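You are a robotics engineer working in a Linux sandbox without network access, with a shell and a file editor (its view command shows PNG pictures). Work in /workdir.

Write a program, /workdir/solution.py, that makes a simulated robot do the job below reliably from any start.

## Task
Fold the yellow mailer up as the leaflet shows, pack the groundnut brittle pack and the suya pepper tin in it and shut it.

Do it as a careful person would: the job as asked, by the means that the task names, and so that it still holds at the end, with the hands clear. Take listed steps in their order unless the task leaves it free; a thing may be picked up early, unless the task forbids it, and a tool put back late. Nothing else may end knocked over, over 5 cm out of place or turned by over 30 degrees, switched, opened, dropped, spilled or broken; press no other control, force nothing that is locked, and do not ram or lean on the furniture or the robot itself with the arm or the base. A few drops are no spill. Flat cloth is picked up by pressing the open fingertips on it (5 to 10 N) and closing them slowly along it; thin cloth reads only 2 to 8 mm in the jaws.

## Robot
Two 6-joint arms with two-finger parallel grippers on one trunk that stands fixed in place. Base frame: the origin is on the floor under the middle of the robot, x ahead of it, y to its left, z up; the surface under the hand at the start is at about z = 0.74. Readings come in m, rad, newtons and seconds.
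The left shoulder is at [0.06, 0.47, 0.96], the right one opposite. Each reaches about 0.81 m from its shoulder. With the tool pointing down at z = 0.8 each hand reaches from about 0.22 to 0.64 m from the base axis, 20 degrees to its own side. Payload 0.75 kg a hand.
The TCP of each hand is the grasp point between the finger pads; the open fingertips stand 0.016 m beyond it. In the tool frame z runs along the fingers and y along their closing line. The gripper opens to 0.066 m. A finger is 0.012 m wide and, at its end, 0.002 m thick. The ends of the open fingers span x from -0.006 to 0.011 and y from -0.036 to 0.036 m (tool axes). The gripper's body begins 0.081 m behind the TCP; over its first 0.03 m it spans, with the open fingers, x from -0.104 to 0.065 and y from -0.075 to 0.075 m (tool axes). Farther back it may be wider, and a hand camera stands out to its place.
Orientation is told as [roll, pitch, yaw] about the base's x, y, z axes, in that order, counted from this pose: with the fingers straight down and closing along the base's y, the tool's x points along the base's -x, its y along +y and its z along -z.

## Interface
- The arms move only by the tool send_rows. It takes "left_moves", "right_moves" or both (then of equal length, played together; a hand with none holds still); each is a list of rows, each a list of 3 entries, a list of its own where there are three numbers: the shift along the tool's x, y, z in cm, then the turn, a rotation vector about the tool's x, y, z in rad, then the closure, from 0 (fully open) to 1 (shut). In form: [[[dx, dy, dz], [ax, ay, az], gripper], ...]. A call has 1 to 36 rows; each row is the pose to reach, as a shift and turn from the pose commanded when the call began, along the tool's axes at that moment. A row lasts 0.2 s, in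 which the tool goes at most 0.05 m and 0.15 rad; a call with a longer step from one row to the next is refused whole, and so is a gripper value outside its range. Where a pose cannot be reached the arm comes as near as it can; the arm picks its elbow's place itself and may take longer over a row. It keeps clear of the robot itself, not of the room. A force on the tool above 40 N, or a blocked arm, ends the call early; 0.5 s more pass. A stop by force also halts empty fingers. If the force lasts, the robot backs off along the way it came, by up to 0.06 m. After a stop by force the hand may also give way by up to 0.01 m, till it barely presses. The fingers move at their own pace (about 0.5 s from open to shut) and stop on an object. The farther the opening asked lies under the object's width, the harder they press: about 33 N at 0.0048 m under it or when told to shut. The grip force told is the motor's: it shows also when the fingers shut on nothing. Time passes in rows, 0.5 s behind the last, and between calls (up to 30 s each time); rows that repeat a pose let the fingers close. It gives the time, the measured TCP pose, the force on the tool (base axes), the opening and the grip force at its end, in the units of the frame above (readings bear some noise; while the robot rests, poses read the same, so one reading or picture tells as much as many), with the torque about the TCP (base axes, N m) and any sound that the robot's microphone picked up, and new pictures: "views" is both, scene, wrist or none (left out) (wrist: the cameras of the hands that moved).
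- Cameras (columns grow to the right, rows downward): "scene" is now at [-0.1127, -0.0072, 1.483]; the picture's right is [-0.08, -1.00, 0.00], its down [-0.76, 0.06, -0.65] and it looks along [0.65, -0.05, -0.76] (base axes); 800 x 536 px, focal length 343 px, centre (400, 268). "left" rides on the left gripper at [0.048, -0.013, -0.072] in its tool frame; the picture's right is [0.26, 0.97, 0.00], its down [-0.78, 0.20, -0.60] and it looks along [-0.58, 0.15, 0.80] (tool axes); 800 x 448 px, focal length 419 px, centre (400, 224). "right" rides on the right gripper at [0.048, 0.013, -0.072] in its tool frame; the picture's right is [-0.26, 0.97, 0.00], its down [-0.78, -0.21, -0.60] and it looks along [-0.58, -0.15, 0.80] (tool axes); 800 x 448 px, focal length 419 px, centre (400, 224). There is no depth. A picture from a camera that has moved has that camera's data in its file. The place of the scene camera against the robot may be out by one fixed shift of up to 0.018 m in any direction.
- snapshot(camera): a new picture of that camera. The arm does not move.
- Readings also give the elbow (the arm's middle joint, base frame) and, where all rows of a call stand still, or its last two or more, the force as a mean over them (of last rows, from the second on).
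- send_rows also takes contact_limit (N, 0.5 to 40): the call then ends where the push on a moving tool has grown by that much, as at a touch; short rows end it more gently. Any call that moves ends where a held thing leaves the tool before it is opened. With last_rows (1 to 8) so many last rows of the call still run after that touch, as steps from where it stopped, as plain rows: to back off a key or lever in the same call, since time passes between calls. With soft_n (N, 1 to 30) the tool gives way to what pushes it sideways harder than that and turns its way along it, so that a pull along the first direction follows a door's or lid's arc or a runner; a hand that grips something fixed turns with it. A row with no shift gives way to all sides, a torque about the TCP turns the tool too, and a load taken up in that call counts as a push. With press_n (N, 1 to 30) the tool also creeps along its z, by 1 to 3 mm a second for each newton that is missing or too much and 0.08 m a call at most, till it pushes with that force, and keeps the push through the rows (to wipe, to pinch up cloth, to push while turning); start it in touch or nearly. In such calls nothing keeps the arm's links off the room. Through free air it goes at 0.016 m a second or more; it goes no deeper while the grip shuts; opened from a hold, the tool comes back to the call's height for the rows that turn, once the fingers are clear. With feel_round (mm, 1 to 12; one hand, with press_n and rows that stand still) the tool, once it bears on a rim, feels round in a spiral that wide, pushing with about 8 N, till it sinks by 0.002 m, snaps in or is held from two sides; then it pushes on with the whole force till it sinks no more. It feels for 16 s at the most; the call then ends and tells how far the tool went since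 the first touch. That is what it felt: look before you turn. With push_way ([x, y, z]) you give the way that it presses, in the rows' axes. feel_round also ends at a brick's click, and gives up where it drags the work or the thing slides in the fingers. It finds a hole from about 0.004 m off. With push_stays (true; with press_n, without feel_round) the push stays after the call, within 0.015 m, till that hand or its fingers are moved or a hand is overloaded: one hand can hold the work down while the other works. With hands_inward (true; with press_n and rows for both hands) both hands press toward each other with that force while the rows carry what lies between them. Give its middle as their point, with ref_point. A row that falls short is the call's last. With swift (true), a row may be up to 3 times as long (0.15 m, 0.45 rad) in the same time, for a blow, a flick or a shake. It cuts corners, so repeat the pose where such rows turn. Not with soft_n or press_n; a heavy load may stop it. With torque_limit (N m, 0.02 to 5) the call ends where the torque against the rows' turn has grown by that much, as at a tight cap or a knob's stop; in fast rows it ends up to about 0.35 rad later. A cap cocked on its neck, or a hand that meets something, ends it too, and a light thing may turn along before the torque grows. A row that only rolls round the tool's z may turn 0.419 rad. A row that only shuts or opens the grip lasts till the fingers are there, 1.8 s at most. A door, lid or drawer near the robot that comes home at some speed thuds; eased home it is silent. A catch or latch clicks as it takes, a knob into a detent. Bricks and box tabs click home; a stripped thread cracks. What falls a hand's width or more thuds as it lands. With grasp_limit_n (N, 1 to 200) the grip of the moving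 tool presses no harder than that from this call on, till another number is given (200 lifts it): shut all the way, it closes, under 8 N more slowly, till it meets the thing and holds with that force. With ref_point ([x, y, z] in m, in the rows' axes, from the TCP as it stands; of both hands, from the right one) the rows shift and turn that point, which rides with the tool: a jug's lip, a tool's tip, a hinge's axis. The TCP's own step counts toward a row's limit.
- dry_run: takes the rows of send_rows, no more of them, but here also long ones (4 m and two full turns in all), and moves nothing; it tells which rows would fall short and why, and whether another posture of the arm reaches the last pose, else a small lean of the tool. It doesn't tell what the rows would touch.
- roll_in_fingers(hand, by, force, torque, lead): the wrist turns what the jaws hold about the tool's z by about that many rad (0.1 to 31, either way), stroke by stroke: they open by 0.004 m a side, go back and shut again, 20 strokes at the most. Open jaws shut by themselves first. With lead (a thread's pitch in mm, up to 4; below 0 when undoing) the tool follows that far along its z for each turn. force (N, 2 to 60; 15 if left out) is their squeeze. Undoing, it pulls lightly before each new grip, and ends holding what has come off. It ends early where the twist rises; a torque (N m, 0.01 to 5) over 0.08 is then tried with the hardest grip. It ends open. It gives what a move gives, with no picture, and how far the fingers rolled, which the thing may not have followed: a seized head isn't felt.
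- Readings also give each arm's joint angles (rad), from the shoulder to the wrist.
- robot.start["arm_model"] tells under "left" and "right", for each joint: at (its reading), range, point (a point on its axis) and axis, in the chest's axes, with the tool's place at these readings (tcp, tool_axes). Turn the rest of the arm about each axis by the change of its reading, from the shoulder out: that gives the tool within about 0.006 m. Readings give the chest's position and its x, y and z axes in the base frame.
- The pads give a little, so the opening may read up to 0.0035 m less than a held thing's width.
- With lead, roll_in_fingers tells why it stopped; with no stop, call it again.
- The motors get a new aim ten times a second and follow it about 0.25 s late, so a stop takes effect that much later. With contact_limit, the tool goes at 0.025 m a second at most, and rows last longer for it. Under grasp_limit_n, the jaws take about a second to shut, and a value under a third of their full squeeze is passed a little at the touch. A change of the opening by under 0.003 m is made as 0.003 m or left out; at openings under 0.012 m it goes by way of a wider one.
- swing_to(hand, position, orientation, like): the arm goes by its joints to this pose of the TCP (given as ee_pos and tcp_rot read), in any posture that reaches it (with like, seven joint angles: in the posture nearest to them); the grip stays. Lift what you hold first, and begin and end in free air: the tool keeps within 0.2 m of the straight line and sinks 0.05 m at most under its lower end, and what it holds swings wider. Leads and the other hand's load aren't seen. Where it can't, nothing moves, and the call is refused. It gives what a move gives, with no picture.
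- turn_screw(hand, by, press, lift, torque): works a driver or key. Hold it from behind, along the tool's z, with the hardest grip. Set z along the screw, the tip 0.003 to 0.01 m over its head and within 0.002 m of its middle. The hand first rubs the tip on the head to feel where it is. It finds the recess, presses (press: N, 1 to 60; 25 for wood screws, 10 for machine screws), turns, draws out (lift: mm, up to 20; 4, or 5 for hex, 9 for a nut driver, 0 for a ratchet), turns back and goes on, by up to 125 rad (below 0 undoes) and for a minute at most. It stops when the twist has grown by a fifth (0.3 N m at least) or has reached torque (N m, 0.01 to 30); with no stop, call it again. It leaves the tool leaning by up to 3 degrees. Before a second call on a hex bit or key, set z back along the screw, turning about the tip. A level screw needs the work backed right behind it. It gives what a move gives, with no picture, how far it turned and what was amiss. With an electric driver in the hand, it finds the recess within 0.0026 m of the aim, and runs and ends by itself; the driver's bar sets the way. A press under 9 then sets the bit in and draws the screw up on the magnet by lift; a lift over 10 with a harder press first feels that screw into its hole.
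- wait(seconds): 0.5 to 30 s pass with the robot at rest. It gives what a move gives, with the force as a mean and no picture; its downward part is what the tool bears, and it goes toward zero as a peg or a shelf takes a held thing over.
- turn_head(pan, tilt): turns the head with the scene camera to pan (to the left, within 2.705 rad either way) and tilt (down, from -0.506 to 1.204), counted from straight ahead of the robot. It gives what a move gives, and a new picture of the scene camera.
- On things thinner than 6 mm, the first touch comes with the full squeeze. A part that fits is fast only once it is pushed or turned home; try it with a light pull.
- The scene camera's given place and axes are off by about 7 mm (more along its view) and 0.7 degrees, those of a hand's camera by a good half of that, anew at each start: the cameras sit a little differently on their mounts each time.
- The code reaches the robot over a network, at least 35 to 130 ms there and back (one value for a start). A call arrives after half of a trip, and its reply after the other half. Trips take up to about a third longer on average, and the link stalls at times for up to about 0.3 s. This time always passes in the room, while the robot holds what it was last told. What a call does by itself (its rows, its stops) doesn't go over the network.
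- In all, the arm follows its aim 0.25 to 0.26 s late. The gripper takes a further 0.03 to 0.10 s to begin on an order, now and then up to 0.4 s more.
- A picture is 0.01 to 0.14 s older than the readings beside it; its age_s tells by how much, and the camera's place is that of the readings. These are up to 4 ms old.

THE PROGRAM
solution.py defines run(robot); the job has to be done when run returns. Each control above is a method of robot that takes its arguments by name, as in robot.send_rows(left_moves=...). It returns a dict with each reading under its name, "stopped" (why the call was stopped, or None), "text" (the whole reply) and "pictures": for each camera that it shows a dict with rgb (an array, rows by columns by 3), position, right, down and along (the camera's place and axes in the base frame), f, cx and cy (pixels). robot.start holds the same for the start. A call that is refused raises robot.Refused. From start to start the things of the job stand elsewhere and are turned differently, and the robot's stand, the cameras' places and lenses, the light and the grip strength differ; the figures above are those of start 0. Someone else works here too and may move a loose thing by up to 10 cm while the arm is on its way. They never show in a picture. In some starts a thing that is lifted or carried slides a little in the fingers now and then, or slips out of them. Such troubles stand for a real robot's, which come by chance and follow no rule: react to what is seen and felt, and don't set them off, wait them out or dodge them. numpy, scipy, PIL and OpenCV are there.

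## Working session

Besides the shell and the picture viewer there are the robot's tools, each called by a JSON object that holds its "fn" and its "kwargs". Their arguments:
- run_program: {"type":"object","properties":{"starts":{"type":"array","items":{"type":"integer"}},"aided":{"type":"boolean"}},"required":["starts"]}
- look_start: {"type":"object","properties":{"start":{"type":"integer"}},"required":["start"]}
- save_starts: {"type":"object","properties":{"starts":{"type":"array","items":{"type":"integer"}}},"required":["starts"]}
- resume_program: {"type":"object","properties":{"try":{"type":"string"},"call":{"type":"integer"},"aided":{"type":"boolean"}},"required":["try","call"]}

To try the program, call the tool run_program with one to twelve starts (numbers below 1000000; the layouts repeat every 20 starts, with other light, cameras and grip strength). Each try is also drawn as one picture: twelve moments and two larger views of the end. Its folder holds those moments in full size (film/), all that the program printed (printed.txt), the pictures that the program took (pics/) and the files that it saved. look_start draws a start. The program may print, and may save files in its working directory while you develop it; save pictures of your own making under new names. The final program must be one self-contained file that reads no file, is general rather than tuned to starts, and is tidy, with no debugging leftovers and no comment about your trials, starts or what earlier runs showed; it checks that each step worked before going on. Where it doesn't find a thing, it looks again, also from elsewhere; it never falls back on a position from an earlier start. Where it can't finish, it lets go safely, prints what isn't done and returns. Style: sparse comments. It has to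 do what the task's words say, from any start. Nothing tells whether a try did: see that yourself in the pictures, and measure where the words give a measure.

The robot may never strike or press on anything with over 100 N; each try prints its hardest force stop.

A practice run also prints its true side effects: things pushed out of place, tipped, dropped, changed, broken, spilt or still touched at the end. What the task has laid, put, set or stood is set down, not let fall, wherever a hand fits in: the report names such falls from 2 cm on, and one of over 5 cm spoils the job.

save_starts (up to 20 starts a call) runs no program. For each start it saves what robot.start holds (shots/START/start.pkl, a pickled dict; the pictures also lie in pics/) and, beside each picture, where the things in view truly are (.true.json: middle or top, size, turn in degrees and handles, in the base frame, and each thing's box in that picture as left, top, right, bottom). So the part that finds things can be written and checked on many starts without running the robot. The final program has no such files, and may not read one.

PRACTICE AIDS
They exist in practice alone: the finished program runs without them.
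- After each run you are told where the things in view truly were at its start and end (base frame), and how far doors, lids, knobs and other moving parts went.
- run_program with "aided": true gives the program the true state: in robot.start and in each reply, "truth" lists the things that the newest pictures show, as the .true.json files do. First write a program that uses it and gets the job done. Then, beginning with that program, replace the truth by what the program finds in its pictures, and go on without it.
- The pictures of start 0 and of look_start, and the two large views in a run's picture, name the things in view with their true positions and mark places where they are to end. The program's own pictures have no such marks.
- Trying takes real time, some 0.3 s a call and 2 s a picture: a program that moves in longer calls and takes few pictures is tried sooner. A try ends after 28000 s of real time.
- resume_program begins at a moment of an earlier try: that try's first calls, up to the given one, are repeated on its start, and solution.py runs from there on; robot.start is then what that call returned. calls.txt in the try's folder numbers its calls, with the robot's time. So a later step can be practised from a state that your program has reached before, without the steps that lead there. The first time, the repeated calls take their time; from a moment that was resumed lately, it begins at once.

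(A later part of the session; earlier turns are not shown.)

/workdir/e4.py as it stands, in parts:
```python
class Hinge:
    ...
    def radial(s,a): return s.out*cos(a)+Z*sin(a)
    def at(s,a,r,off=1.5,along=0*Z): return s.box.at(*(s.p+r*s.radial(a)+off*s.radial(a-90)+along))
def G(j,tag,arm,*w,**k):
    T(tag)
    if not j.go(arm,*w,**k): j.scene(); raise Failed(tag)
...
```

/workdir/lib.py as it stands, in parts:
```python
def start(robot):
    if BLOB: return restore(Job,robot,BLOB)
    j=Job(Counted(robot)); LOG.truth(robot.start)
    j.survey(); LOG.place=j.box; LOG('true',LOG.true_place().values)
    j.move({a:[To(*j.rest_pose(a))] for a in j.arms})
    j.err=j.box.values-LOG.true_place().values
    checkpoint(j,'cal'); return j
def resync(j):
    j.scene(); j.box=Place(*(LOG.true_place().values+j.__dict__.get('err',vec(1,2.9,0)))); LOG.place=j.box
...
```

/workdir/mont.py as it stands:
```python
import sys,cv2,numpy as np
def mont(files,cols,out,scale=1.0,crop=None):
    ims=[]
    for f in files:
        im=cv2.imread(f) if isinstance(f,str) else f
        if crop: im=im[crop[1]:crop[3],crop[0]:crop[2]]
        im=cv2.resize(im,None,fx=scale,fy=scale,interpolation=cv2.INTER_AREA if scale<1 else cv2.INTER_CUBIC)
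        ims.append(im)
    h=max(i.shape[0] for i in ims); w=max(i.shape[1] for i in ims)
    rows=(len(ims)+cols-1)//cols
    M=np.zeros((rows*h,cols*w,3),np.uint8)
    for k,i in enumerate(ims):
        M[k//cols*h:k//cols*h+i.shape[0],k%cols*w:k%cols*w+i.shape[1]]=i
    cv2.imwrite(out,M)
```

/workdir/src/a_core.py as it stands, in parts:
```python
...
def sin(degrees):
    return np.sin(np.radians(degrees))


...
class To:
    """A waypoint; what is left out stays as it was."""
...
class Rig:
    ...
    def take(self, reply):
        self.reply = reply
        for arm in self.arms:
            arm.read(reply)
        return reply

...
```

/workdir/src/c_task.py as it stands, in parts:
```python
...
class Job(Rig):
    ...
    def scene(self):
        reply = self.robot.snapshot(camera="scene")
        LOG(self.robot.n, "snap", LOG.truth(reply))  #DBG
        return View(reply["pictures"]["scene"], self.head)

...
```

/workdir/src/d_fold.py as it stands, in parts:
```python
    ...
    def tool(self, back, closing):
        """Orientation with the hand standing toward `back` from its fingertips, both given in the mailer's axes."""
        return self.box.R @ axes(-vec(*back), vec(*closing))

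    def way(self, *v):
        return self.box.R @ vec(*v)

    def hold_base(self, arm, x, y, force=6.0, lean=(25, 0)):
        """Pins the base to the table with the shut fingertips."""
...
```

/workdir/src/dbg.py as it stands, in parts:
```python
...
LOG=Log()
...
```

```bash
cd /workdir && cat src/b_vision.py src/c_task.py src/d_fold.py
```

```text
# ---------------------------------------------------------------- pictures

class View:
    """A picture and the pose of its camera: R turns base axes into camera axes, t is its place."""

    def __init__(self, picture, pose=None):
        self.rgb = picture["rgb"]
        self.f = picture["f"]
        self.centre = vec(picture["cx"], picture["cy"]) - 0.5
        self.R, self.t = pose or (nearest_rotation([picture["right"], picture["down"], picture["along"]]),
                                  vec(*picture["position"]) * 1000)
        self.soft = cv2.GaussianBlur(self.rgb.astype(np.float32), (0, 0), 0.7)
        self.yellow = self.soft[..., 1] - self.soft[..., 2]

    def project(self, points, pose=None):
        R, t = pose or (self.R, self.t)
        c = (points - t) @ R.T
        return c[..., :2] / np.maximum(c[..., 2:], 1) * self.f + self.centre

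    def depth(self, points):
        return (points - self.t) @ self.R[2]

    def inside(self, pixels, margin=4):
        high, wide = self.yellow.shape
        return (pixels.min(-1) > margin) & (pixels[..., 0] < wide - 1 - margin) & (pixels[..., 1] < high - 1 - margin)

    def on_plane(self, pixels, z):
        rays = np.c_[(np.atleast_2d(pixels) - self.centre) / self.f, np.ones(len(np.atleast_2d(pixels)))] @ self.R
        return self.t + rays * ((z - self.t[2]) / rays[:, 2:])

    def across(self, points, along, outward):
        """Pixels of edge points, and the unit directions that cross the edges outward there."""
        pixels = self.project(points)
        tangent = self.project(points + along) - pixels
        normal = tangent[:, ::-1] * [1, -1] / (np.linalg.norm(tangent, axis=1, keepdims=True) + 1e-9)
        return pixels, normal * np.sign(((self.project(points + outward) - pixels) * normal).sum(1, keepdims=True))


def find_drops(image, pixels, normals, reach, cap=np.inf, blind=None):
    """Along each normal, the offset in pixels and the height of the best drop in the image."""
    s = np.arange(-reach - 1, reach + 1.1, 0.5)
    where = (pixels[:, None] + normals[:, None] * s[:, None])[..., ::-1].transpose(2, 0, 1)
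    profile = map_coordinates(image, where, order=1, mode="nearest")
    drop, s = profile[:, :-4] - profile[:, 4:], s[2:-2]
    if blind is not None:
        drop *= 1 - map_coordinates(blind, where, order=0, mode="nearest")[:, 2:-2]
    k = np.clip(np.argmax(np.minimum(drop, cap) * (1 - 0.3 * np.abs(s) / reach), 1), 1, len(s) - 2)
    a, b, c = (drop[np.arange(len(k)), k + i] for i in (-1, 0, 1))
    return s[k] + 0.5 * np.clip(0.5 * (a - c) / np.minimum(a - 2 * b + c, -1e-6), -1, 1), b


def shifted(pose, d):
    return pose[0] @ rotm(-d[3:]), pose[1] + d[:3]


def difference(pose, origin):
    return np.r_[pose[1] - origin[1], rotv(pose[0].T @ origin[0])]


def pull_camera(view, points, targets, normals, usable, scale, origin, stiffness):
    """Moves the camera so that the points fall on their target edges. Gives the misses and the information matrix."""
    steps = np.diag([.01] * 3 + [1e-5] * 3)
    for _ in range(3):
        pixels = view.project(points)
        miss = ((targets - pixels) * normals).sum(1)
        J = np.array([((view.project(points, shifted((view.R, view.t), d)) - pixels) * normals).sum(1) / d.sum()
                      for d in steps]).T
        weight = usable / (1 + (miss / scale) ** 2) ** 2
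        info = J.T @ (J * weight[:, None])
        d = np.linalg.solve(info + np.diag(stiffness),
                            J.T @ (weight * miss) - stiffness * difference((view.R, view.t), origin))
        view.R, view.t = shifted((view.R, view.t), d)
    return ((targets - view.project(points)) * normals).sum(1), info


FINGER_EDGES = np.array([[[-1.56, 0.03, 16], [-18.98, 4.73, -34]],
                         [[-2.1, 0.01, 16], [6.5, 0.08, 16]],
                         [[8.24, 2.25, 16], [16.56, 18.94, -24]]])


def find_mount(pictures, mount, width):
    """The hand camera's pose on its gripper, from the outline of the open fingers."""
    view = View(dict(pictures[0], rgb=np.max([p["rgb"] for p in pictures], 0)), mount)
    red = view.soft[..., 0]
    points, along, outward = [], [], []
    for side in (1, -1):
        for a, b in (FINGER_EDGES + [0, width / 2, 0]) * [1, side, 1]:
            for f in np.linspace(.08, .9, 12):
                points.append(a + f * (b - a))
                along.append(unit(b - a))
                outward.append(unit(points[-1] - [2, side * (width / 2 + 2), -5]))
    points, along, outward = np.array(points), np.array(along), np.array(outward)
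    for reach in (45, 30, 20, 12, 8, 5, 4, 4):
        pixels, normals = view.across(points, along, outward)
        offset, drop = find_drops(-np.log(red + 25) if reach > 4 else -red / 60, pixels, normals, reach)
        usable = (drop > 0.2) & view.inside(pixels, 6)
        miss, _ = pull_camera(view, points, pixels + normals * offset[:, None], normals, usable, max(1, reach / 3), mount,
                              max(reach ** 2 / 8, 1) / vec(4, 4, 4, .007, .007, .007) ** 2)
    return (view.R, view.t), (usable & (np.abs(miss) < 2)).mean()


# ---------------------------------------------------------------- the flat blank

# The right half, seen from above: x to the right from the middle of the base, y toward the lid.
OUTLINE = np.array([
    (0, -112.5), (8.1, -114.8), (10.5, -123.4), (95, -123.6), (95, -121.6), (123.5, -119.8), (148.8, -106), (149, -65.8),
    (144.2, -61.8), (144, -60.4), (163.3, -60.5), (163.2, -56.5), (232.5, -53.5), (232.7, -41), (235.8, -39), (235.8, -22),
    (232.5, -20), (232.5, 20), (235.8, 22), (235.8, 39), (232.5, 41), (232.4, 53.6), (163.3, 56.8), (163.3, 60.8),
    (144, 60.8), (143.9, 62.1), (148.7, 66.1), (148.8, 106.2), (123.8, 120.1), (94.9, 122), (92.7, 127.3), (98.5, 128.9),
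    (110.8, 135.8), (122.8, 147.4), (133.4, 161.1), (142, 175), (142.1, 212.1), (87.3, 231.5), (87.1, 238.4), (82, 238.4),
    (81.9, 280), (77.5, 287.7), (72.5, 293.2), (62.8, 296.8), (0, 296.8)])
BLANK = np.r_[OUTLINE, OUTLINE[-2:0:-1] * [-1, 1]]
SLOT = np.array([(88.6, 18.8), (88.6, 43.4), (93, 43.4), (93, 18.8)])
SLOTS = [(SLOT * [sx, sy])[::sx * sy] for sx in (1, -1) for sy in (1, -1)]


def edge_samples(polygon, spacing=3.0):
    points, along = [], []
    for a, b in zip(polygon, np.roll(polygon, -1, 0)):
        length = np.linalg.norm(b - a)
        count = int((length - 3) / spacing)
        for f in (np.arange(count) + 0.5) / max(count, 1):
            points.append(a + unit(b - a) * (1.5 + f * (length - 3)))
            along.append(unit(b - a))
    return np.array(points).reshape(-1, 2), np.array(along).reshape(-1, 2)


class Place:
    """Where the mailer's base lies on the table."""

    def __init__(self, x, y, yaw):
        self.values = vec(x, y, yaw)
        self.origin, self.R = vec(x, y, TABLE), turn(Z, yaw)

    def at(self, *p):
        return self.origin + self.R @ vec(*p)

    def points(self, local):
        return self.origin + np.asarray(local, float) @ self.R.T

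    def local(self, p):
        return (p - self.origin) @ self.R


def search_blank(view):
    """The rough place of the flat blank, by sliding its outline over the picture as seen from above."""
    cell = 4.0
    xs, ys = np.arange(-100, 1000, cell), np.arange(-640, 640, cell)
    grid = np.stack([*np.meshgrid(xs, ys), np.full((len(ys), len(xs)), TABLE + CARD)], -1)
    pixels = view.project(grid).astype(np.float32)
    soft = cv2.remap(view.soft, pixels[..., 0], pixels[..., 1], cv2.INTER_LINEAR)
    yellow = soft[..., 1] - soft[..., 2]
    middle = (np.abs(grid[..., 0] - 400) < 250) & (np.abs(grid[..., 1]) < 300)
    level = np.percentile(yellow[middle], 92)
    colourless = soft.max(2) - soft.min(2) < 0.2 * level
    evidence = np.where(yellow > 0.6 * level, 1, np.where(colourless, 0, -1)).astype(np.float32)
    best = (0, None)
    for yaw in range(-180, 180, 3):
        shape = np.zeros((171, 171), np.float32)
        cv2.fillPoly(shape, [np.int32(BLANK @ turn(Z, yaw)[:2, :2].T / cell * 16 + 85 * 16)], 1, shift=4)
        _, score, _, (i, j) = cv2.minMaxLoc(cv2.filter2D(evidence, -1, shape, borderType=cv2.BORDER_CONSTANT))
        if score / shape.sum() > best[0]:
            best = score / shape.sum(), Place(xs[i], ys[j], yaw)
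    return best


def fit_blank(view, place, reaches):
    """Corrects the view's camera pose by the blank's edges. Gives the information matrix, and how many edge points fit."""
    samples = [edge_samples(polygon) for polygon in [BLANK] + SLOTS]
    flat, along = (np.vstack([s[k] for s in samples]) for k in (0, 1))
    outer = np.arange(len(flat)) < len(samples[0][0])
    points = place.points(np.c_[flat, np.full(len(flat), CARD)])
    along = np.c_[along, np.zeros(len(flat))] @ place.R.T
    level = np.percentile(view.yellow, 98)
    dark = (view.soft.max(2) < 0.42 * level + 10).astype(np.uint8)
    dark = cv2.dilate(cv2.morphologyEx(dark, cv2.MORPH_OPEN, np.ones((9, 9))), np.ones((9, 9)))
    origin = view.R, view.t
    for reach in reaches:
        coarse = reach > 8
        pixels, normals = view.across(points, along, np.cross(along, Z))
        offset, drop = find_drops(view.yellow, pixels, normals, reach, 0.3 * level if coarse else np.inf, dark)
        usable = (view.depth(points) > 30) & view.inside(pixels) & (drop > 0.15 * level) & (outer | (not coarse))
        miss, info = pull_camera(view, points, pixels + normals * offset[:, None], normals, usable, max(0.6, reach / 4),
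                                 origin, (reach ** 2 / 4 if coarse else 0.1) / vec(10, 10, 10, .05, .05, .05) ** 2)
    return info, (usable & (np.abs(miss) < 1)).sum()


def whitener(info, floor):
    return np.linalg.cholesky(np.linalg.inv(np.linalg.inv(info / 2 + 1e-6 * np.eye(6)) + np.diag(floor ** 2))).T


def calibrate(shots, mounts, place):
    """Finds joint offsets, camera mounts and the blank's place from hand pictures (arm, joints, view, place, info)."""
    arms = list(mounts)
    floor = vec(1, 1, 1, .0025, .0025, .0025)
    weights = [whitener(shot[4], floor) for shot in shots]
    spread = np.tile(np.r_[.008, .008, .012, .03, .03, .04, .7, .7, .7, .006, .006, .006], len(arms))

    def apply(x):
        for arm, part in zip(arms, (x[3:] * spread).reshape(-1, 12)):
            arm.offset, arm.mount = part[:6], shifted(mounts[arm], part[6:])
        return Place(*(place.values + x[:3]))

    def misses(x):
        now = apply(x)
        out = []
        for (arm, joints, view, then, _), weight in zip(shots, weights):
            R, t = arm.camera(joints)
            back = then.R @ now.R.T
            out.append(weight @ difference((R @ back.T, then.origin + back @ (t - now.origin)), (view.R, view.t)))
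        return np.array(out)

    x, trust = np.zeros(3 + len(spread)), np.ones(len(shots))
    for _ in range(3):
        x = least_squares(lambda v: np.r_[(misses(v) * trust[:, None]).ravel(), v[:3] / [12, 12, 2], v[3:]], x,
                          max_nfev=5).x
        size = np.linalg.norm(misses(x), axis=1)
        trust = 1 / (1 + (size / 6) ** 2)
    return apply(x), size


# ---------------------------------------------------------------- the job

class Job(Rig):

    def rest_pose(self, arm):
        return vec(330, 330 * arm.side, 930), turn(Z, -45 * arm.side) @ DOWN

    def scene(self):
        reply = self.robot.snapshot(camera="scene")
        LOG(self.robot.n, "snap", LOG.truth(reply))  #DBG
        return View(reply["pictures"]["scene"], self.head)

    def survey(self):
        """Finds the blank, and by it how the arms and the cameras truly stand."""
        for arm in self.arms:
            self.swing(arm, *self.rest_pose(arm))
        overview = View(self.take(self.robot.turn_head(pan=0.0, tilt=0.95))["pictures"]["scene"])
        score, place = search_blank(overview)
        LOG("blank", score, place.values)  #DBG
        taken = {arm: [] for arm in self.arms}
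        middle = place.at(0, 40, 0)
        for x, y, z, yaw, inward, forward in ((-20, 200, 860, -60, 0, 0), (60, 170, 840, -110, 20, 10), (-30, 150, 830, -20, 20, -10),
                                              (110, 150, 850, -150, 15, 15), (0, 130, 820, -80, 40, 0), (-50, 140, 850, 15, 5, 0),
                                              (20, 120, 810, -125, 30, -10)):
            paths = {}
            for arm in self.arms:
                s = arm.side
                p = vec(0.5 * (middle[0] + 350) + x, 0.5 * middle[1] + s * y, z)
                paths[arm] = [To(p, turn(X, -s * inward) @ turn(Y, -forward) @ turn(Z, s * yaw) @ DOWN)]
            self.move(paths, rest=1, views="wrist")
            for arm in self.arms:
                taken[arm].append((arm.joints, self.reply["pictures"][arm.name]))
        mounts = {}
        for arm in self.arms:
            arm.mount, quality = find_mount([picture for _, picture in taken[arm]], arm.mount, arm.width)
            mounts[arm] = arm.mount
            LOG("mount", quality, arm.mount[1])  #DBG
        guess = place
        for reaches in ((60, 45, 35, 25, 18, 12, 8, 5, 4, 3), (18, 12, 8, 5, 4, 3)):
            shots = []
            for arm in self.arms:
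                for joints, picture in taken[arm]:
                    view = View(picture, arm.camera(joints))
                    info, count = fit_blank(view, place, reaches)
                    LOG(arm.name, count)  #DBG
                    if count > 60:
                        shots.append((arm, joints, view, place, info))
            place, sizes = calibrate(shots, mounts, guess)
            LOG("cal", place.values, sizes, [np.degrees(a.offset) for a in self.arms])  #DBG
        for arm in self.arms:
            arm.q = arm.q + arm.offset
        fit_blank(overview, place, (16, 12, 8, 5, 3, 2))
        self.head = overview.R, overview.t
        self.box = place


    # ------------------------------------------------------------ helpers in the mailer's frame

    def tool(self, back, closing):
        """Orientation with the hand standing toward `back` from its fingertips, both given in the mailer's axes."""
        return self.box.R @ axes(-vec(*back), vec(*closing))

    def way(self, *v):
        return self.box.R @ vec(*v)

    def hold_base(self, arm, x, y, force=6.0, lean=(25, 0)):
        """Pins the base to the table with the shut fingertips."""
        arm.finger = 0
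        R = self.tool((-arm.side * sin(lean[0]), sin(lean[1]), cos(lean[0])), (0, -arm.side, 0))
        LOG.tag = "over"  #DBG
        self.go(arm, To(self.box.at(x - arm.side * 30, y, 130), R, 1.0), To(self.box.at(x, y, 12)), step=35)
        LOG.tag = "hold"  #DBG
        self.go(arm, To(self.box.at(x, y, 4.5)), To(load=-force * Z), step=5)

    def lift_off(self, arm, height=130):
        LOG.tag = "off"  #DBG
        p, R = arm.aim
        self.go(arm, To(load=0 * Z), To(p + 15 * Z), To(p - R[:, 2] * (height - (p[2] - TABLE)) / -R[2, 2]), step=30)

    def drag(self, goal):
        """One stroke: both hands press on the flat blank and slide it toward the goal."""
        start = self.box
        change = goal.values - start.values
        change /= max(1, abs(change[2]) / 35, np.linalg.norm(change[:2]) / 170)
        places = [Place(*(start.values + f * change)) for f in np.linspace(0, 1, 7)]
        spots = {}
        for arm in self.arms:
            def cost(spot):
                track = np.array([place.at(*spot) for place in places])
                reach = np.linalg.norm((track - arm.points[0])[:, :2], axis=1).max()
                return max(reach, 480) + 4 * max(0, 275 - track[:, 0].min())
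            spots[arm] = min((vec(-arm.side * x, y, 4.5) for x, y in ((131, 0), (122, 90), (122, -90), (112, 185))), key=cost)
            arm.finger = 0
        over = lambda arm, place: (place.at(*spots[arm]), self.slanted(arm, place.at(*spots[arm])))
        first = {arm: over(arm, start) for arm in self.arms}
        self.move({arm: [To(p + 80 * Z, R, 1.0), To(p + 8 * Z)] for arm, (p, R) in first.items()}, step=35)
        self.move({arm: [To(p), To(load=-5 * Z)] for arm, (p, R) in first.items()}, step=5)
        paths = {}
        for arm in self.arms:
            pull = 2.5 * unit(places[-1].at(*spots[arm]) - first[arm][0] + 1e-3) + self.way(-arm.side, 0, 0)
            paths[arm] = [To(load=pull - 5 * Z)] + [To(*over(arm, place)) for place in places[1:]]
        self.move(paths, step=8, rest=2)
        self.move({arm: [To(load=0 * Z), To(arm.aim[0] + 25 * Z), To(*self.rest_pose(arm), 0.0)] for arm in self.arms}, step=30)

    def slanted(self, arm, p):
        """Fingers down, leaning toward the arm's own side as far as the reach asks for."""
        out = (p - arm.points[0]) * [1, 1, 0]
        lean = np.clip((np.linalg.norm(out) - 490) / 4, 20, 42)
        back = unit(unit(-out) + Y * arm.side)
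        return axes(-back * sin(lean) - Z * cos(lean), Y)

    def pry(self, arm, hinge, out, length, closing, top=48, lean=10):
        """Presses one open finger against a flat panel's edge and takes it up by friction."""
        hinge, out = vec(*hinge, 1.5), vec(*out, 0)
        R = self.tool(out * sin(lean) + Z * cos(lean), (*closing, 0))
        arm.finger = np.sign(self.box.R @ out @ R[:, 1])
        radial = lambda angle: out * cos(angle) + Z * sin(angle)
        edge = lambda angle: self.box.at(*(hinge + length * radial(angle) + 1.5 * radial(angle - 90)))
        clear = self.way(*out) * 7
        LOG.tag = "pre"  #DBG
        self.go(arm, To(edge(0) + clear + 100 * Z, R, 0.0, 0 * Z), To(edge(0) + clear + 8 * Z), step=35)
        LOG.tag = "in"  #DBG
        self.go(arm, To(edge(0) + clear), To(load=-3 * Z), To(edge(0)), To(load=-8 * self.way(*out) - 2.5 * Z), step=4, rest=1)
        LOG.tag = "lift"  #DBG
        self.go(arm, *[To(edge(a), load=-8 * self.way(*radial(a))) for a in np.arange(8, top + 1, 8)], step=12, views="wrist")
        LOG.tag = "ease"  #DBG
        self.go(arm, To(load=0 * Z), To(edge(top) + 10 * self.way(*radial(top))), To(edge(0) + clear + 35 * Z),
                To(edge(0) + clear + 4 * Z), step=15, views="wrist")

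    def fold_flat(self, arm, hinge, out, length, radius, force, end_tool):
        """Goes under a panel that stands a little open, folds it right over and presses the crease."""
        hinge, out = vec(*hinge, 1.5), vec(*out, 0)
        radial = lambda angle: out * cos(angle) + Z * sin(angle)
        at = lambda angle, r, off=1.5: self.box.at(*(hinge + r * radial(angle) + off * radial(angle - 90)))
        start_tool = arm.aim[1]
        blend = lambda f: rotm(rotv(end_tool @ start_tool.T) * f) @ start_tool
        LOG.tag = "over"  #DBG
        self.go(arm, To(at(0, length - 10, -2)), To(at(25, radius)), *[To(at(a, radius)) for a in (45, 65, 85)],
                *[To(at(a, radius, 2), blend(min(1, (a - 85) / 60)), min(1, (a - 85) / 60)) for a in (105, 125, 145, 160, 172)],
                To(load=-force * Z), step=12, rest=2, views="wrist")
        LOG.tag = "release"  #DBG
        self.go(arm, To(load=0 * Z), *[To(at(a, radius, 2)) for a in (160, 140, 120, 100, 80)], To(at(75, length + 40)), step=15)

    def crease_back_ear(self, arm):
        s = -arm.side
        self.pry(arm, (95 * s, 86), (s, 0), 53.8, (-1, 0))
        self.fold_flat(arm, (95 * s, 86), (s, 0), 53.8, 36, 6, self.tool((s * sin(22), 0, cos(22)), (-1, 0, 0)))

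    def crease_front_wall(self, arm):
        s = -arm.side
        self.pry(arm, (40 * s, -59), (0, -1), 64.5, (0, s), lean=6)
        self.fold_flat(arm, (40 * s, -59), (0, -1), 64.5, 48, 12, self.tool((s * sin(15), -sin(10), 1), (0, s, 0)))

    def crease_front_ear(self, arm):
        s = -arm.side
        R = self.tool((s * sin(10), 0, cos(10)), (0, s, 0))
        arm.finger = s
        at = lambda x, y, z=42: self.box.at(s * x, y, z)
        LOG.tag = "pre"  #DBG
        self.go(arm, To(at(128, -85, 120), R, 0.0), To(at(128, -82)), step=30)
        LOG.tag = "round"  #DBG
        self.go(arm, *[To(at(*p)) for p in ((128, -58), (122, -40), (105, -28), (85, -27), (68, -33), (62, -42, 38))], step=10, views="wrist")
        arm.finger = 0
        LOG.tag = "pinch"  #DBG
        self.go(arm, To(at(62, -58, 35), grip=1.0), step=10, rest=4, views="wrist")
        LOG.tag = "open"  #DBG
        self.go(arm, To(grip=0.6), To(at(62, -58, 90)), step=10, views="wrist")

    def raise_side(self, arm):
        s = -arm.side
        self.pry(arm, (167 * s, -5), (s, 0), 65.5, (-1, 0))
        at = lambda x, z: self.box.at(s * x, -5, z)
        R = self.tool((s * sin(35), 0, cos(35)), (-1, 0, 0))
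        LOG.tag = "sweep"  #DBG
        self.go(arm, To(at(222, 6)), To(at(205, 25), R), To(at(180, 42)), To(at(150, 48)), To(at(120, 50)), To(at(102, 52)), step=12, views="wrist")
        LOG.tag = "top"  #DBG
        self.go(arm, To(at(100, 75)), To(at(90, 92)), To(at(70, 92)), To(at(55, 78)), step=12, views="wrist")
        LOG.tag = "back"  #DBG
        self.go(arm, To(at(75, 100)), To(at(120, 105)), To(at(180, 95)), To(at(230, 90)), step=15, views="wrist")
```

```bash
cd /workdir && cat lib.py p1.py build.py; echo ------; diff <(cat p1.py) e4.py; cat lg sh.py; ls runs; ./lg 024 | tail -30
```

```text
def start(robot):
    if BLOB: return restore(Job,robot,BLOB)
    j=Job(Counted(robot)); LOG.truth(robot.start)
    j.survey(); LOG.place=j.box; LOG('true',LOG.true_place().values)
    j.move({a:[To(*j.rest_pose(a))] for a in j.arms})
    j.err=j.box.values-LOG.true_place().values
    checkpoint(j,'cal'); return j
def resync(j):
    j.scene(); j.box=Place(*(LOG.true_place().values+j.__dict__.get('err',vec(1,2.9,0)))); LOG.place=j.box
def O(j,z,y): return j.box.R@axes(vec(*z),vec(*y))
def T(s): LOG.tag=s
def hold(j,a,x,y,R,f=6):
    a.finger=0
    T('over'); j.go(a,To(j.box.at(x,y,90),R,1.),To(j.box.at(x,y,12)))
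    T('hold'); j.go(a,To(j.box.at(x,y,4.5)),To(load=-f*Z),step=4,rest=1)
def now(n): return LOG.T['yellow mailer '+n]['now']
def rest(j,*arms): j.move({a:[To(*j.rest_pose(a),0.,0*Z)] for a in arms or j.arms},step=40)
class Hinge:
    def __init__(s,box,at,out): s.box,s.p,s.out=box,vec(*at,1.5),vec(*out,0)
    def radial(s,a): return s.out*cos(a)+Z*sin(a)
    def at(s,a,r,off=1.5,along=0*Z): return s.box.at(*(s.p+r*s.radial(a)+off*s.radial(a-90)+along))
def G(j,tag,arm,*w,**k):
    T(tag)
    if not j.go(arm,*w,**k): j.scene(); raise Failed(tag)
def pry(j,arm,at,out,length,closing,top=40,lean=10,force=6,n=2):
    h=Hinge(j.box,at,out); o=j.way(*h.out)
    R=j.tool(h.out*sin(lean)+Z*cos(lean),(*closing,0)); arm.finger=np.sign(o@R[:,1])
    e=lambda a:h.at(a,length)
    G(j,'pre',arm,To(e(0)+7*o+100*Z,R,0.,0*Z),To(e(0)+7*o+8*Z),step=35)
    G(j,'in',arm,To(e(0)+7*o),To(load=-3*Z),To(e(0)),To(load=-force*o-3*Z),step=4,rest=1)
    G(j,'lift',arm,*[To(e(a),load=-force*j.way(*h.radial(a))) for a in np.linspace(0,top,n+1)[1:]],step=48)
    G(j,'ease',arm,To(load=0*Z),To(h.at(top,length+10)),To(e(0)+10*o+35*Z),step=15,views='wrist')
def spatula(j,arm,w,top=92):
    s=-arm.side
    for i in range(3):
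        pry(j,arm,(95*s,86*w),(s,0),53.8,(-1,0))
        if now(('right' if s>0 else 'left')+(' back' if w>0 else ' front')+' ear')>8: break
    h=Hinge(j.box,(0,59*w),(0,w)); back=vec(s*sin(58)*cos(16*(w<0)),sin(58)*sin(16*(w<0)),cos(58))
    R=lambda a:j.tool(back,s*h.radial(a+90))
    G(j,'tilt',arm,To(j.box.at(162*s,90*w,35),R(0)),To(j.box.at(160*s,90*w,6)),step=25)
    G(j,'under',arm,To(j.box.at(140*s,95*w,5)),To(j.box.at(106*s,104*w,5)),step=10,views='both')
    at=lambda a,x,r=46:h.at(a,r,1.5,x*s*X)
    G(j,'up',arm,To(at(12,100),R(12)),To(at(25,92),R(25)),To(at(40,86),R(40)),step=8,views='both')
    G(j,'up2',arm,*[To(at(a,82),R(a)) for a in np.linspace(40,top,5)[1:]],step=10,swivel=10,views='both')
    G(j,'out',arm,*[To(at(a,82),R(a)) for a in np.linspace(top,35,4)[1:]],To(at(35,82)+j.way(*back)*25+j.way(15*s,0,-8)),To(at(30,170)),To(at(30,175)+60*Z),step=15,swivel=10,views='both')
def front_over(j,arm,start,top=172,radius=48,force=6):
    s=-arm.side; h=Hinge(j.box,(45*s,-59),(0,-1))
    R0=j.tool((s*sin(8),-sin(2),1),(0,s,0)); R1=j.tool((s*sin(10),-sin(14),1),(0,s,0)); arm.finger=-s
    G(j,'pre',arm,To(h.at(start,75)+80*Z,R0),To(h.at(start,73,8)),To(h.at(start,73,8)-8*Z),step=25)
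    G(j,'o85',arm,*[To(h.at(a,radius)) for a in (65,85)],step=12,views='both')
    G(j,'o125',arm,*[To(h.at(a,radius,2),R1) for a in (105,125)],step=12,views='both')
    G(j,'o150',arm,*[To(h.at(a,radius,2),R1) for a in (138,150)],step=12,views='both')
    G(j,'over',arm,*[To(h.at(a,radius,2),R1) for a in (160,top)],To(load=-force*Z),step=12,rest=2,views='both')
    G(j,'release',arm,To(load=0*Z),*[To(h.at(a,radius,2)) for a in (160,140,120,100,80)],To(h.at(80,64+40)),step=15,views='wrist')
import sys,glob,base64
# build.py expfile [run_prefix checkpoint]
src=''.join(open('src/'+f).read() for f in ('a_core.py','dbg.py','b_vision.py','c_task.py','d_fold.py'))
e=open('lib.py').read()+open(sys.argv[1]).read(); blob=''
if len(sys.argv)>2:
    R=sorted(glob.glob('runs/'+sys.argv[2]+'*'))[-1]; b=open(f'{R}/state_{sys.argv[3]}.pkl','rb').read(); blob=base64.b64encode(b).decode()
    print(R,[l for l in open(R+'/log.txt') if l.startswith('== checkpoint '+sys.argv[3]+' ')])
open('solution.py','w').write(src+'_reg()\nBLOB=%r\n'%blob+e+'''
_run=run
def run(robot):
    try: _run(robot)
    except Failed as e: LOG('FAILED',e)
''')
compile(open('solution.py').read(),'s','exec')
------
37a38,49
> def run(robot):
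>     j=start(robot); L,R=j.arms; arm=R; s=1; w=-1
>     j.hold_base(L,15,74,force=15,lean=(28,15)); resync(j)
>     h=Hinge(j.box,(24,-59),(0,-1)); arm.finger=0
>     R0=j.tool((sin(12),-sin(2),1),(-1,0,0)); R1=j.tool((sin(15),-sin(15),1),(-1,0,0)); n=lambda a:j.way(*h.radial(a+90))
>     G(j,'pre',arm,To(j.box.at(24,-122,120),R0,1.),To(j.box.at(24,-122,32)),step=25)
>     for a,r,off in ((85,46,8),(105,50,5),(125,52,4),(145,52,3),(160,52,2),(175,52,1.5)):
>         T('o%d'%a)
>         if not j.move({arm:[To(h.at(a,r,off),R1 if a>90 else R0,load=(4 if a<100 else 6)*n(a))],L:[To(load=-15*Z-j.way(0,4*sin(a),0))]},step=10,rest=2,views='both'): raise Failed()
>     G(j,'press',arm,To(load=-15*Z),step=10,rest=2,views='both')
>     G(j,'release',arm,To(h.at(150,54),load=0*Z),*[To(h.at(a,54,6)) for a in (130,110,90,70)],To(h.at(70,64+40)),step=15,views='wrist')
>     j.lift_off(L); rest(j); resync(j); checkpoint(j,'front')
#!/bin/bash
R=$(ls -d /workdir/runs/* | tail -1); [ -n "$1" ] && R=$(ls -d /workdir/runs/$1* | tail -1)
grep -v '^left [0-9]\|^right [0-9]' $R/log.txt | cut -c1-${2:-230}; grep -i -A12 traceback $R/printed.txt
import sys,glob,os
from mont import *
# sh.py run|last cols scale kind[:i,j,k | :a-b]   (indices into the list of that kind's pictures)
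R=sys.argv[1]
R=sorted(glob.glob('runs/*'))[-1] if R=='last' else sorted(glob.glob('runs/'+R+'*'))[-1]
cols=int(sys.argv[2]); sc=float(sys.argv[3])
if os.path.exists('m1.png'): os.remove('m1.png')
N={'r':'right','l':'left','s':'scene','a':'*'}; fs=[]
for i in sys.argv[4:]:
    al=[f for f in sorted(glob.glob(f'{R}/pics/*_{N[i[0]]}.png')) if '/000_' not in f]
    fs+=al if len(i)==1 else sum([eval('al[%s]'%k) if ':' in k else [al[int(k)]] for k in i[1:].split(',')],[])
ims=[]
for f in fs:
    im=cv2.imread(f)
    if 'scene' in f: im=cv2.resize(im[150:374,200:600],None,fx=2,fy=2,interpolation=cv2.INTER_CUBIC)
    cv2.putText(im,os.path.basename(f)[:5],(5,30),0,1,(255,255,255),2); ims.append(im)
mont(ims,cols,'m1.png',sc)
002_start0
003_start6
004_start12
004_start17
005_start17
006_start17
007_start12
008_start15
008_start16
009_start2
010_start2
011_start2
012_start2
013_start12
014_start12
015_start12
016_start12
017_start12
018_start12
019_start12
020_start12
021_start12
022_start12
023_start12
024_start12
33 over |L p(16 75 13) e(1 1 1) F(-8 -9 3) w0   # M(346 -6 742)y-91 t0 F=44 rfe=16 
34 hold |L p(16 75 5) e(1 1 1) F(-3 -1 20) w0   # M(346 -7 742)y-91 t0 F=44 rfe=16 
35 snap 
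36 pre |R p(24 -121 32) e(0 1 -0) F(-1 0 3) w0   
37 o85 |R p(20 -68 52) e(-4 3 6) F(7 -7 5) w0 |L p(14 76 5) e(0 2 0) F(-9 -5 20) w0   # M(347 -6 741)y-91 t0 F=91 rfe=16 
38 o105 |R p(22 -54 52) e(-2 -3 1) F(-7 -4 -2) w0 |L p(15 76 5) e(1 3 1) F(-8 -4 20) w0   # M(348 -6 749)y-91 t7 F=98 B=7 rfe=16 lo=1 
39 o125 |R p(15 -53 44) e(-9 -21 -2) F(5 -14 7) w0 |L p(15 77 6) e(1 3 1) F(-4 -1 20) w0   # M(348 -6 748)y-91 t6 F=103 B=6 rfe=15 lo=2 ro=-2 
40 o145 |R p(10 -47 31) e(-14 -29 -2) F(5 -14 8) w0 |L p(15 79 8) e(1 5 3) F(2 6 18) w0   # M(349 -7 744)y-91 t1 F=117 rfe=14 lbe=1 lo=1 ro=-6 rt=4 lw=1 
41 o160 |R p(15 -28 24) e(-9 -17 3) F(11 -14 18) w0 |L p(14 79 5) e(0 5 1) F(3 7 17) w0   # M(351 -8 741)y-90 t0 F=141 lfe=-7 rfe=-7 lbe=1 rt=1 lw=1 
42 o175 |R p(11 -22 21) e(-13 -14 13) F(15 -14 28) w0 |L p(11 82 5) e(-3 8 0) F(4 7 17) w0   # M(356 -5 741)y-91 t0 F=147 lfe=-20 rfe=-21 lbe=1 rt=1 lw=1 
43 press |R p(11 -21 19) e(-13 -14 11) F(12 -10 29) w0   # M(356 -5 741)y-91 t0 F=150 lfe=-29 rfe=-30 lbe=1 rt=1 lw=1 
44 release |R p(25 -95 100) e(1 0 1) F(-1 1 -5) w0   # M(356 -5 742)y-91 t0 F=83 lfe=-12 rfe=-8 lbe=1 rt=1 lw=1 
45 off |L p(-53 113 131) e(-0 3 1) F(2 3 -4) w0   # M(355 -4 741)y-91 t0 F=83 lfe=-12 rfe=-8 lbe=1 rt=1 lw=1 
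46 move |L p(-335 -25 192) e(1 1 2) F(3 5 0) w66 |R p(323 -13 192) e(-1 0 2) F(-1 -0 -5) w66   # M(355 -4 741)y-91 t0 F=83 lfe=-12 rfe=-8 lbe=1 rt=1 ri=1 lw=1 
47 snap 
== checkpoint front call 47 t 125.6
```

```bash
cd /workdir
python3 sh.py 024 2 0.8 s-1 s-3 r-1 s-6; ls runs/024_start12 runs/024_start12/film; cat shots/12/pics/*scene.true.json | head -c 2500
```

```text
runs/024_start12:
calls.txt
film
film.png
log.txt
pics
printed.txt
rec.txt
solution.py
state_front.pkl

runs/024_start12/film:
00_68s.png
01_74s.png
02_87s.png
03_91s.png
04_99s.png
05_106s.png
06_109s.png
07_111s.png
08_114s.png
09_115s.png
10_126s.png
11_126s.png
{"time_s": 0.0, "things": [{"name": "yellow mailer", "centre": [0.306, 0.016, 0.741], "size": [0.196, 0.118, 0.003], "yaw": -81.0, "tilt": 0, "foot_top_z": [0.74, 0.743], "box": [311, 237, 404, 299]}, {"name": "groundnut brittle pack", "centre": [0.485, -0.273, 0.749], "size": [0.085, 0.045, 0.019], "yaw": -5.0, "tilt": 0, "foot_top_z": [0.74, 0.759], "box": [447, 180, 469, 209]}, {"name": "yellow mailer inside", "top": [0.309, 0.016, 0.743], "size": [0.152, 0.091], "yaw": -81.0}, {"name": "suya pepper tin", "centre": [0.513, 0.244, 0.749], "size": [0.054, 0.054, 0.019], "yaw": 33.0, "tilt": 0, "foot_top_z": [0.74, 0.759], "box": [249, 197, 272, 218]}, {"name": "yellow mailer left back ear", "centre": [0.375, 0.15, 0.741], "handles": [[0.367, 0.17, 0.741]], "moves": "turns", "axis": [0.99, 0.16, 0.0], "pivot": [0.381, 0.124, 0.741], "now": 0.0, "shut_open": [90.0, 0.0], "box": [286, 236, 312, 261]}, {"name": "yellow mailer left lid wing", "centre": [0.467, 0.155, 0.741], "handles": [[0.475, 0.181, 0.741]], "moves": "turns", "axis": [0.99, 0.16, 0.0], "pivot": [0.469, 0.131, 0.741], "now": 0.0, "shut_open": [90.0, 0.0], "box": [282, 203, 310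, 235]}, {"name": "yellow mailer right outer wall", "centre": [0.327, -0.113, 0.741], "moves": "turns", "axis": [-0.99, -0.16, 0.0], "pivot": [0.322, -0.081, 0.741], "now": -0.0, "shut_open": [90.0, 0.0], "box": [389, 230, 430, 276]}, {"name": "yellow mailer left outer wall", "centre": [0.284, 0.145, 0.741], "moves": "turns", "axis": [0.99, 0.16, 0.0], "pivot": [0.289, 0.113, 0.741], "now": -0.0, "shut_open": [90.0, 0.0], "box": [283, 257, 321, 306]}, {"name": "yellow mailer right wall top", "centre": [0.333, -0.149, 0.741], "moves": "turns", "axis": [-0.99, -0.16, 0.0], "pivot": [0.332, -0.145, 0.741], "now": 0.0, "shut_open": [90.0, 0.0], "box": [414, 231, 432, 268]}, {"name": "yellow mailer back wall", "centre": [0.396, 0.031, 0.741], "moves": "turns", "axis": [0.16, -0.99, 0.0], "pivot": [0.364, 0.025, 0.741], "now": -0.0, "shut_open": [90.0, 0.0], "box": [307, 217, 388, 256]}, {"name": "yellow mailer left wall top", "centre": [0.278, 0.18, 0.741], "moves": "turns", "axis": [0.99, 0.16, 0.0], "pivot": [0.279, 0.177, 0.741], "now": 0.0, "shut_open": [90.0, 0.0], "box": [281, 265, 291, 306]}, {"name": "yellow mailer right inner wall", "centre": [0.339, -0.184, 0.741], "handles": [[0.343, -0.208, 0.741]], "moves": "turns", "axis": [-0.99, -0.16, 0.0], "pivot": [0.333, -0.152, 0.741], "now": 0.0, "shut_open": [90.0, 0.0]
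```

View /workdir/m1.png

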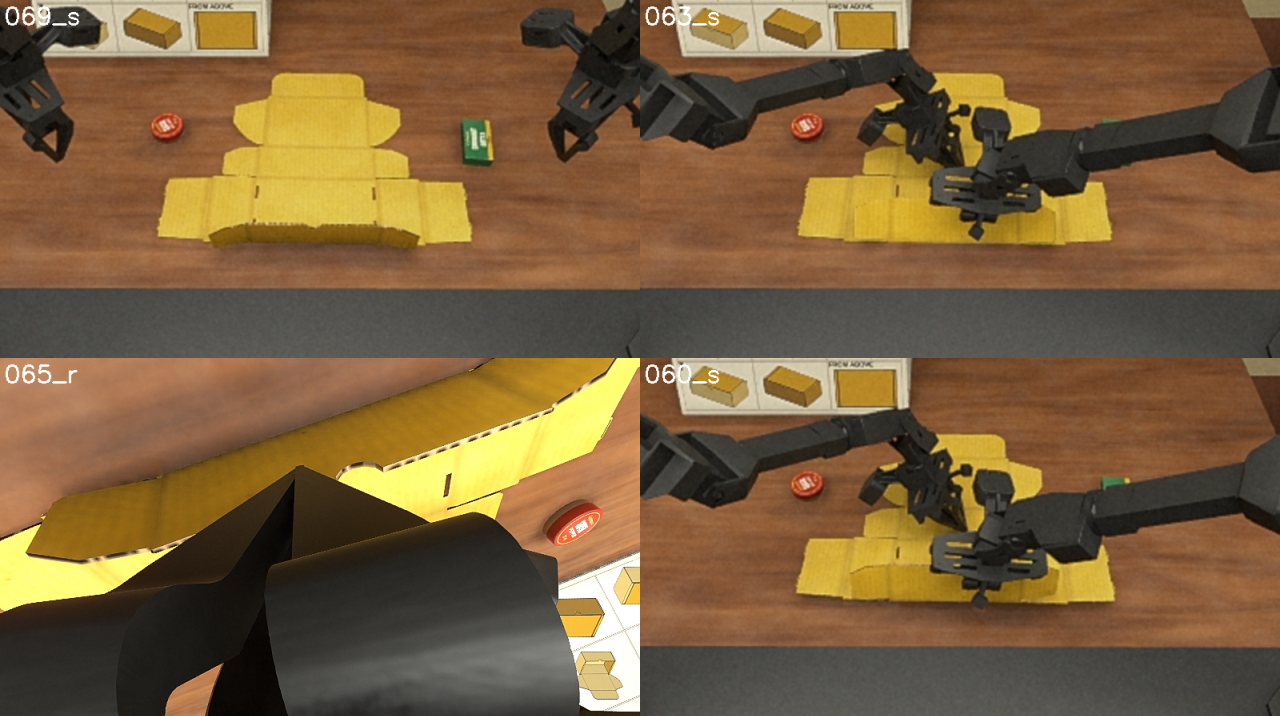

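```bash
cd /workdir && cat p1.py > e4.py && cat >> e4.py <<'E'
def run(robot):
    j=start(robot); L,R=j.arms; arm=R; s=1; w=-1
    j.hold_base(L,-20,-10,force=15,lean=(28,15)); resync(j)
    h=Hinge(j.box,(30,-59),(0,-1)); arm.finger=0
    R0=j.tool((sin(15),-sin(4),1),(-1,0,0)); n=lambda a:j.way(*h.radial(a+90))
    G(j,'pre',arm,To(j.box.at(30,-122,120),R0,1.),To(j.box.at(30,-122,32)),step=25)
    for hold in (0,0,0,25,0):
        G(j,'push',arm,To(h.at(70,46,8),load=2*n(70)),To(h.at(88,46,8),load=3*n(88)),step=10,rest=1,views='scene')
        if hold: j.take(j.robot.wait(seconds=hold)); j.scene()
        G(j,'rel',arm,To(h.at(70,46,8),load=0*Z),To(j.box.at(30,-122,32)),step=10,rest=2,views='scene')
E
python3 build.py e4.py 023 fup
```

```text
runs/023_start12 ['== checkpoint fup call 32 t 91.4\n']
```

{"fn": "resume_program", "kwargs": {"try": "runs/023_start12", "call": 32, "aided": true}}

```text
start 12: the program ran to its end; ended at 153 s after 16 calls; force stops 0; side effects: parcel is still touched; picture: runs/025_start12/film.png
truly, at the start (base frame, m): yellow mailer middle [0.306, 0.016, 0.741], turned -81.0 degrees; groundnut brittle pack middle [0.485, -0.273, 0.749], turned -5.0 degrees; yellow mailer inside top [0.309, 0.016, 0.743], turned -81.0 degrees; suya pepper tin middle [0.513, 0.244, 0.749], turned 33.0 degrees; yellow mailer left back ear middle [0.375, 0.15, 0.741], turned to 0.0 degrees (shut 90.0, open 0.0); yellow mailer left lid wing middle [0.467, 0.155, 0.741], turned to 0.0 degrees (shut 90.0, open 0.0); yellow mailer right outer wall middle [0.327, -0.113, 0.741], turned to -0.0 degrees (shut 90.0, open 0.0); yellow mailer left outer wall middle [0.284, 0.145, 0.741], turned to -0.0 degrees (shut 90.0, open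 0.0); yellow mailer right wall top middle [0.333, -0.149, 0.741], turned to 0.0 degrees (shut 90.0, open 0.0); yellow mailer back wall middle [0.396, 0.031, 0.741], turned to -0.0 degrees (shut 90.0, open 0.0); yellow mailer left wall top middle [0.278, 0.18, 0.741], turned to 0.0 degrees (shut 90.0, open 0.0); yellow mailer right inner wall middle [0.339, -0.184, 0.741], turned to 0.0 degrees (shut 90.0, open 0.0); yellow mailer right back ear middle [0.414, -0.089, 0.741], turned to 0.0 degrees (shut 90.0, open 0.0); yellow mailer lid middle [0.485, 0.045, 0.741], turned to -0.0 degrees (shut 90.0, open 0.0); yellow mailer left inner wall middle [0.273, 0.215, 0.741], turned to 0.0 degrees (shut 90.0, open 0.0); yellow mailer right front ear middle [0.236, -0.119, 0.741], turned to -0.0 degrees (shut 90.0, open 0.0)
truly, at the end (base frame, m): yellow mailer middle [0.352, -0.005, 0.741], turned -92.0 degrees; groundnut brittle pack middle [0.485, -0.273, 0.749], turned -5.0 degrees; yellow mailer inside top [0.356, -0.005, 0.743], turned -92.0 degrees; suya pepper tin middle [0.513, 0.244, 0.749], turned 33.0 degrees; yellow mailer front wall middle [0.273, -0.003, 0.767], turned to 51.5 degrees (shut 90.0, open 0.0); yellow mailer left outer wall middle [0.355, 0.126, 0.742], turned to 0.0 degrees (shut 90.0, open 0.0); yellow mailer back wall middle [0.443, -0.007, 0.741], turned to -0.0 degrees (shut 90.0, open 0.0); yellow mailer left front ear middle [0.276, 0.119, 0.766], turned to 0.0 degrees (shut 90.0, open 0.0); yellow mailer left back ear middle [0.445, 0.114, 0.742], turned to 0.0 degrees (shut 90.0, open 0.0); yellow mailer left wall top middle [0.356, 0.162, 0.742], turned to 0.1 degrees (shut 90.0, open 0.0); yellow mailer right outer wall middle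 [0.348, -0.136, 0.742], turned to 0.1 degrees (shut 90.0, open 0.0); yellow mailer left inner wall middle [0.357, 0.197, 0.742], turned to -0.0 degrees (shut 90.0, open 0.0); yellow mailer right back ear middle [0.438, -0.128, 0.742], turned to 0.0 degrees (shut 90.0, open 0.0); yellow mailer right wall top middle [0.347, -0.171, 0.742], turned to 0.1 degrees (shut 90.0, open 0.0); yellow mailer lid middle [0.533, -0.01, 0.741], turned to -0.0 degrees (shut 90.0, open 0.0); yellow mailer left lid wing middle [0.537, 0.102, 0.742], turned to 0.0 degrees (shut 90.0, open 0.0)
truly, parts that move: yellow mailer left back ear turns from 90 (shut) to 0 (open) degrees: 0 at the start, 0 to 0 on the way, 0 at the end; yellow mailer left lid wing turns from 90 (shut) to 0 (open) degrees: 0 at the start, 0 to 0 on the way, 0 at the end; yellow mailer right outer wall turns from 90 (shut) to 0 (open) degrees: -0 at the start, -0 to 0.1 on the way, 0.1 at the end; yellow mailer left outer wall turns from 90 (shut) to 0 (open) degrees: -0 at the start, -0 to -0 on the way, 0 at the end; yellow mailer right wall top turns from 90 (shut) to 0 (open) degrees: 0 at the start, 0 to 0.1 on the way, 0.1 at the end; yellow mailer back wall turns from 90 (shut) to 0 (open) degrees: -0 at the start, -0 to -0 on the way, -0 at the end; yellow mailer left wall top turns from 90 (shut) to 0 (open) degrees: 0 at the start, 0 to 0.1 on the way, 0.1 at the end; yellow mailer right inner wall turns from 90 (shut) to 0 (open) degrees: 0 at the start, 0 to 0 on the way, -0 at the end
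```

```bash
cd /workdir && ./lg
```

```text
33 over |L p(-20 -9 13) e(0 1 1) F(-6 -5 3) w0   # M(346 -6 742)y-91 t0 F=44 rfe=16 
34 hold |L p(-18 -8 5) e(2 2 0) F(-3 -2 19) w0   # M(346 -7 741)y-91 t0 F=44 rfe=16 
35 snap 
36 pre |R p(30 -121 31) e(0 1 -1) F(-0 -0 2) w0  DECK right 11  
37 push |R p(24 -70 52) e(-6 -1 5) F(5 -6 4) w0  DECK right 13  # M(347 -6 741)y-91 t0 F=89 rfe=16 
38 rel |R p(30 -122 32) e(0 0 -0) F(-6 2 -4) w0  DECK right 11  # M(347 -6 741)y-91 t0 F=46 rfe=16 
39 push |R p(24 -68 55) e(-6 1 7) F(6 -5 9) w0  DECK right 13  # M(350 -5 741)y-91 t0 F=87 rfe=16 
40 rel |R p(31 -122 31) e(1 0 -1) F(-7 4 -3) w0  DECK right 11  # M(350 -5 741)y-91 t0 F=47 rfe=16 
41 push |R p(25 -68 55) e(-5 1 8) F(4 -6 10) w0  DECK right 13  # M(351 -4 741)y-92 t0 F=86 rfe=16 
42 rel |R p(31 -122 31) e(1 0 -1) F(-7 3 -4) w0  DECK right 11  # M(351 -4 741)y-92 t0 F=47 rfe=16 
43 push |R p(26 -68 53) e(-4 1 5) F(6 -6 4) w0  DECK right 13  # M(351 -4 741)y-92 t0 F=87 rfe=16 
45 snap # M(352 -5 741)y-92 t0 F=90 rfe=16 
46 rel |R p(31 -121 32) e(1 1 -0) F(-6 2 -5) w0  DECK right 11  # M(352 -5 741)y-92 t0 F=52 rfe=16 
47 push |R p(26 -68 51) e(-4 0 4) F(4 -5 5) w0  DECK right 13  # M(352 -5 741)y-92 t0 F=87 rfe=16 
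48 rel |R p(31 -122 31) e(1 0 -1) F(-8 3 -3) w0  DECK right 11  # M(352 -5 741)y-92 t0 F=52 rfe=16 
```

```bash
cd /workdir && cat p1.py > e4.py && cat >> e4.py <<'E'
import time
def run(robot):
    j=start(robot); L,R=j.arms; arm=R; s=1; w=-1
    j.hold_base(L,-20,-10,force=15,lean=(28,15)); resync(j)
    h=Hinge(j.box,(30,-59),(0,-1)); arm.finger=0
    R0=j.tool((sin(15),-sin(4),1),(-1,0,0)); n=lambda a:j.way(*h.radial(a+90))
    G(j,'pre',arm,To(j.box.at(30,-122,120),R0,1.),To(j.box.at(30,-122,32)),step=25)
    for hold in (1,2,4):
        G(j,'push',arm,To(h.at(70,46,8),load=2*n(70)),To(h.at(88,46,8),load=3*n(88)),step=10,rest=1,views='scene')
        t=time.time()
        for i in range(hold): j.take(j.robot.wait(seconds=30))
        j.scene(); LOG('real',time.time()-t)
        G(j,'rel',arm,To(h.at(70,46,8),load=0*Z),To(j.box.at(30,-122,32)),step=10,rest=2,views='scene')
    j.take(j.robot.wait(seconds=30)); j.take(j.robot.wait(seconds=30)); j.scene()
E
python3 build.py e4.py 023 fup
```

```text
runs/023_start12 ['== checkpoint fup call 32 t 91.4\n']
```

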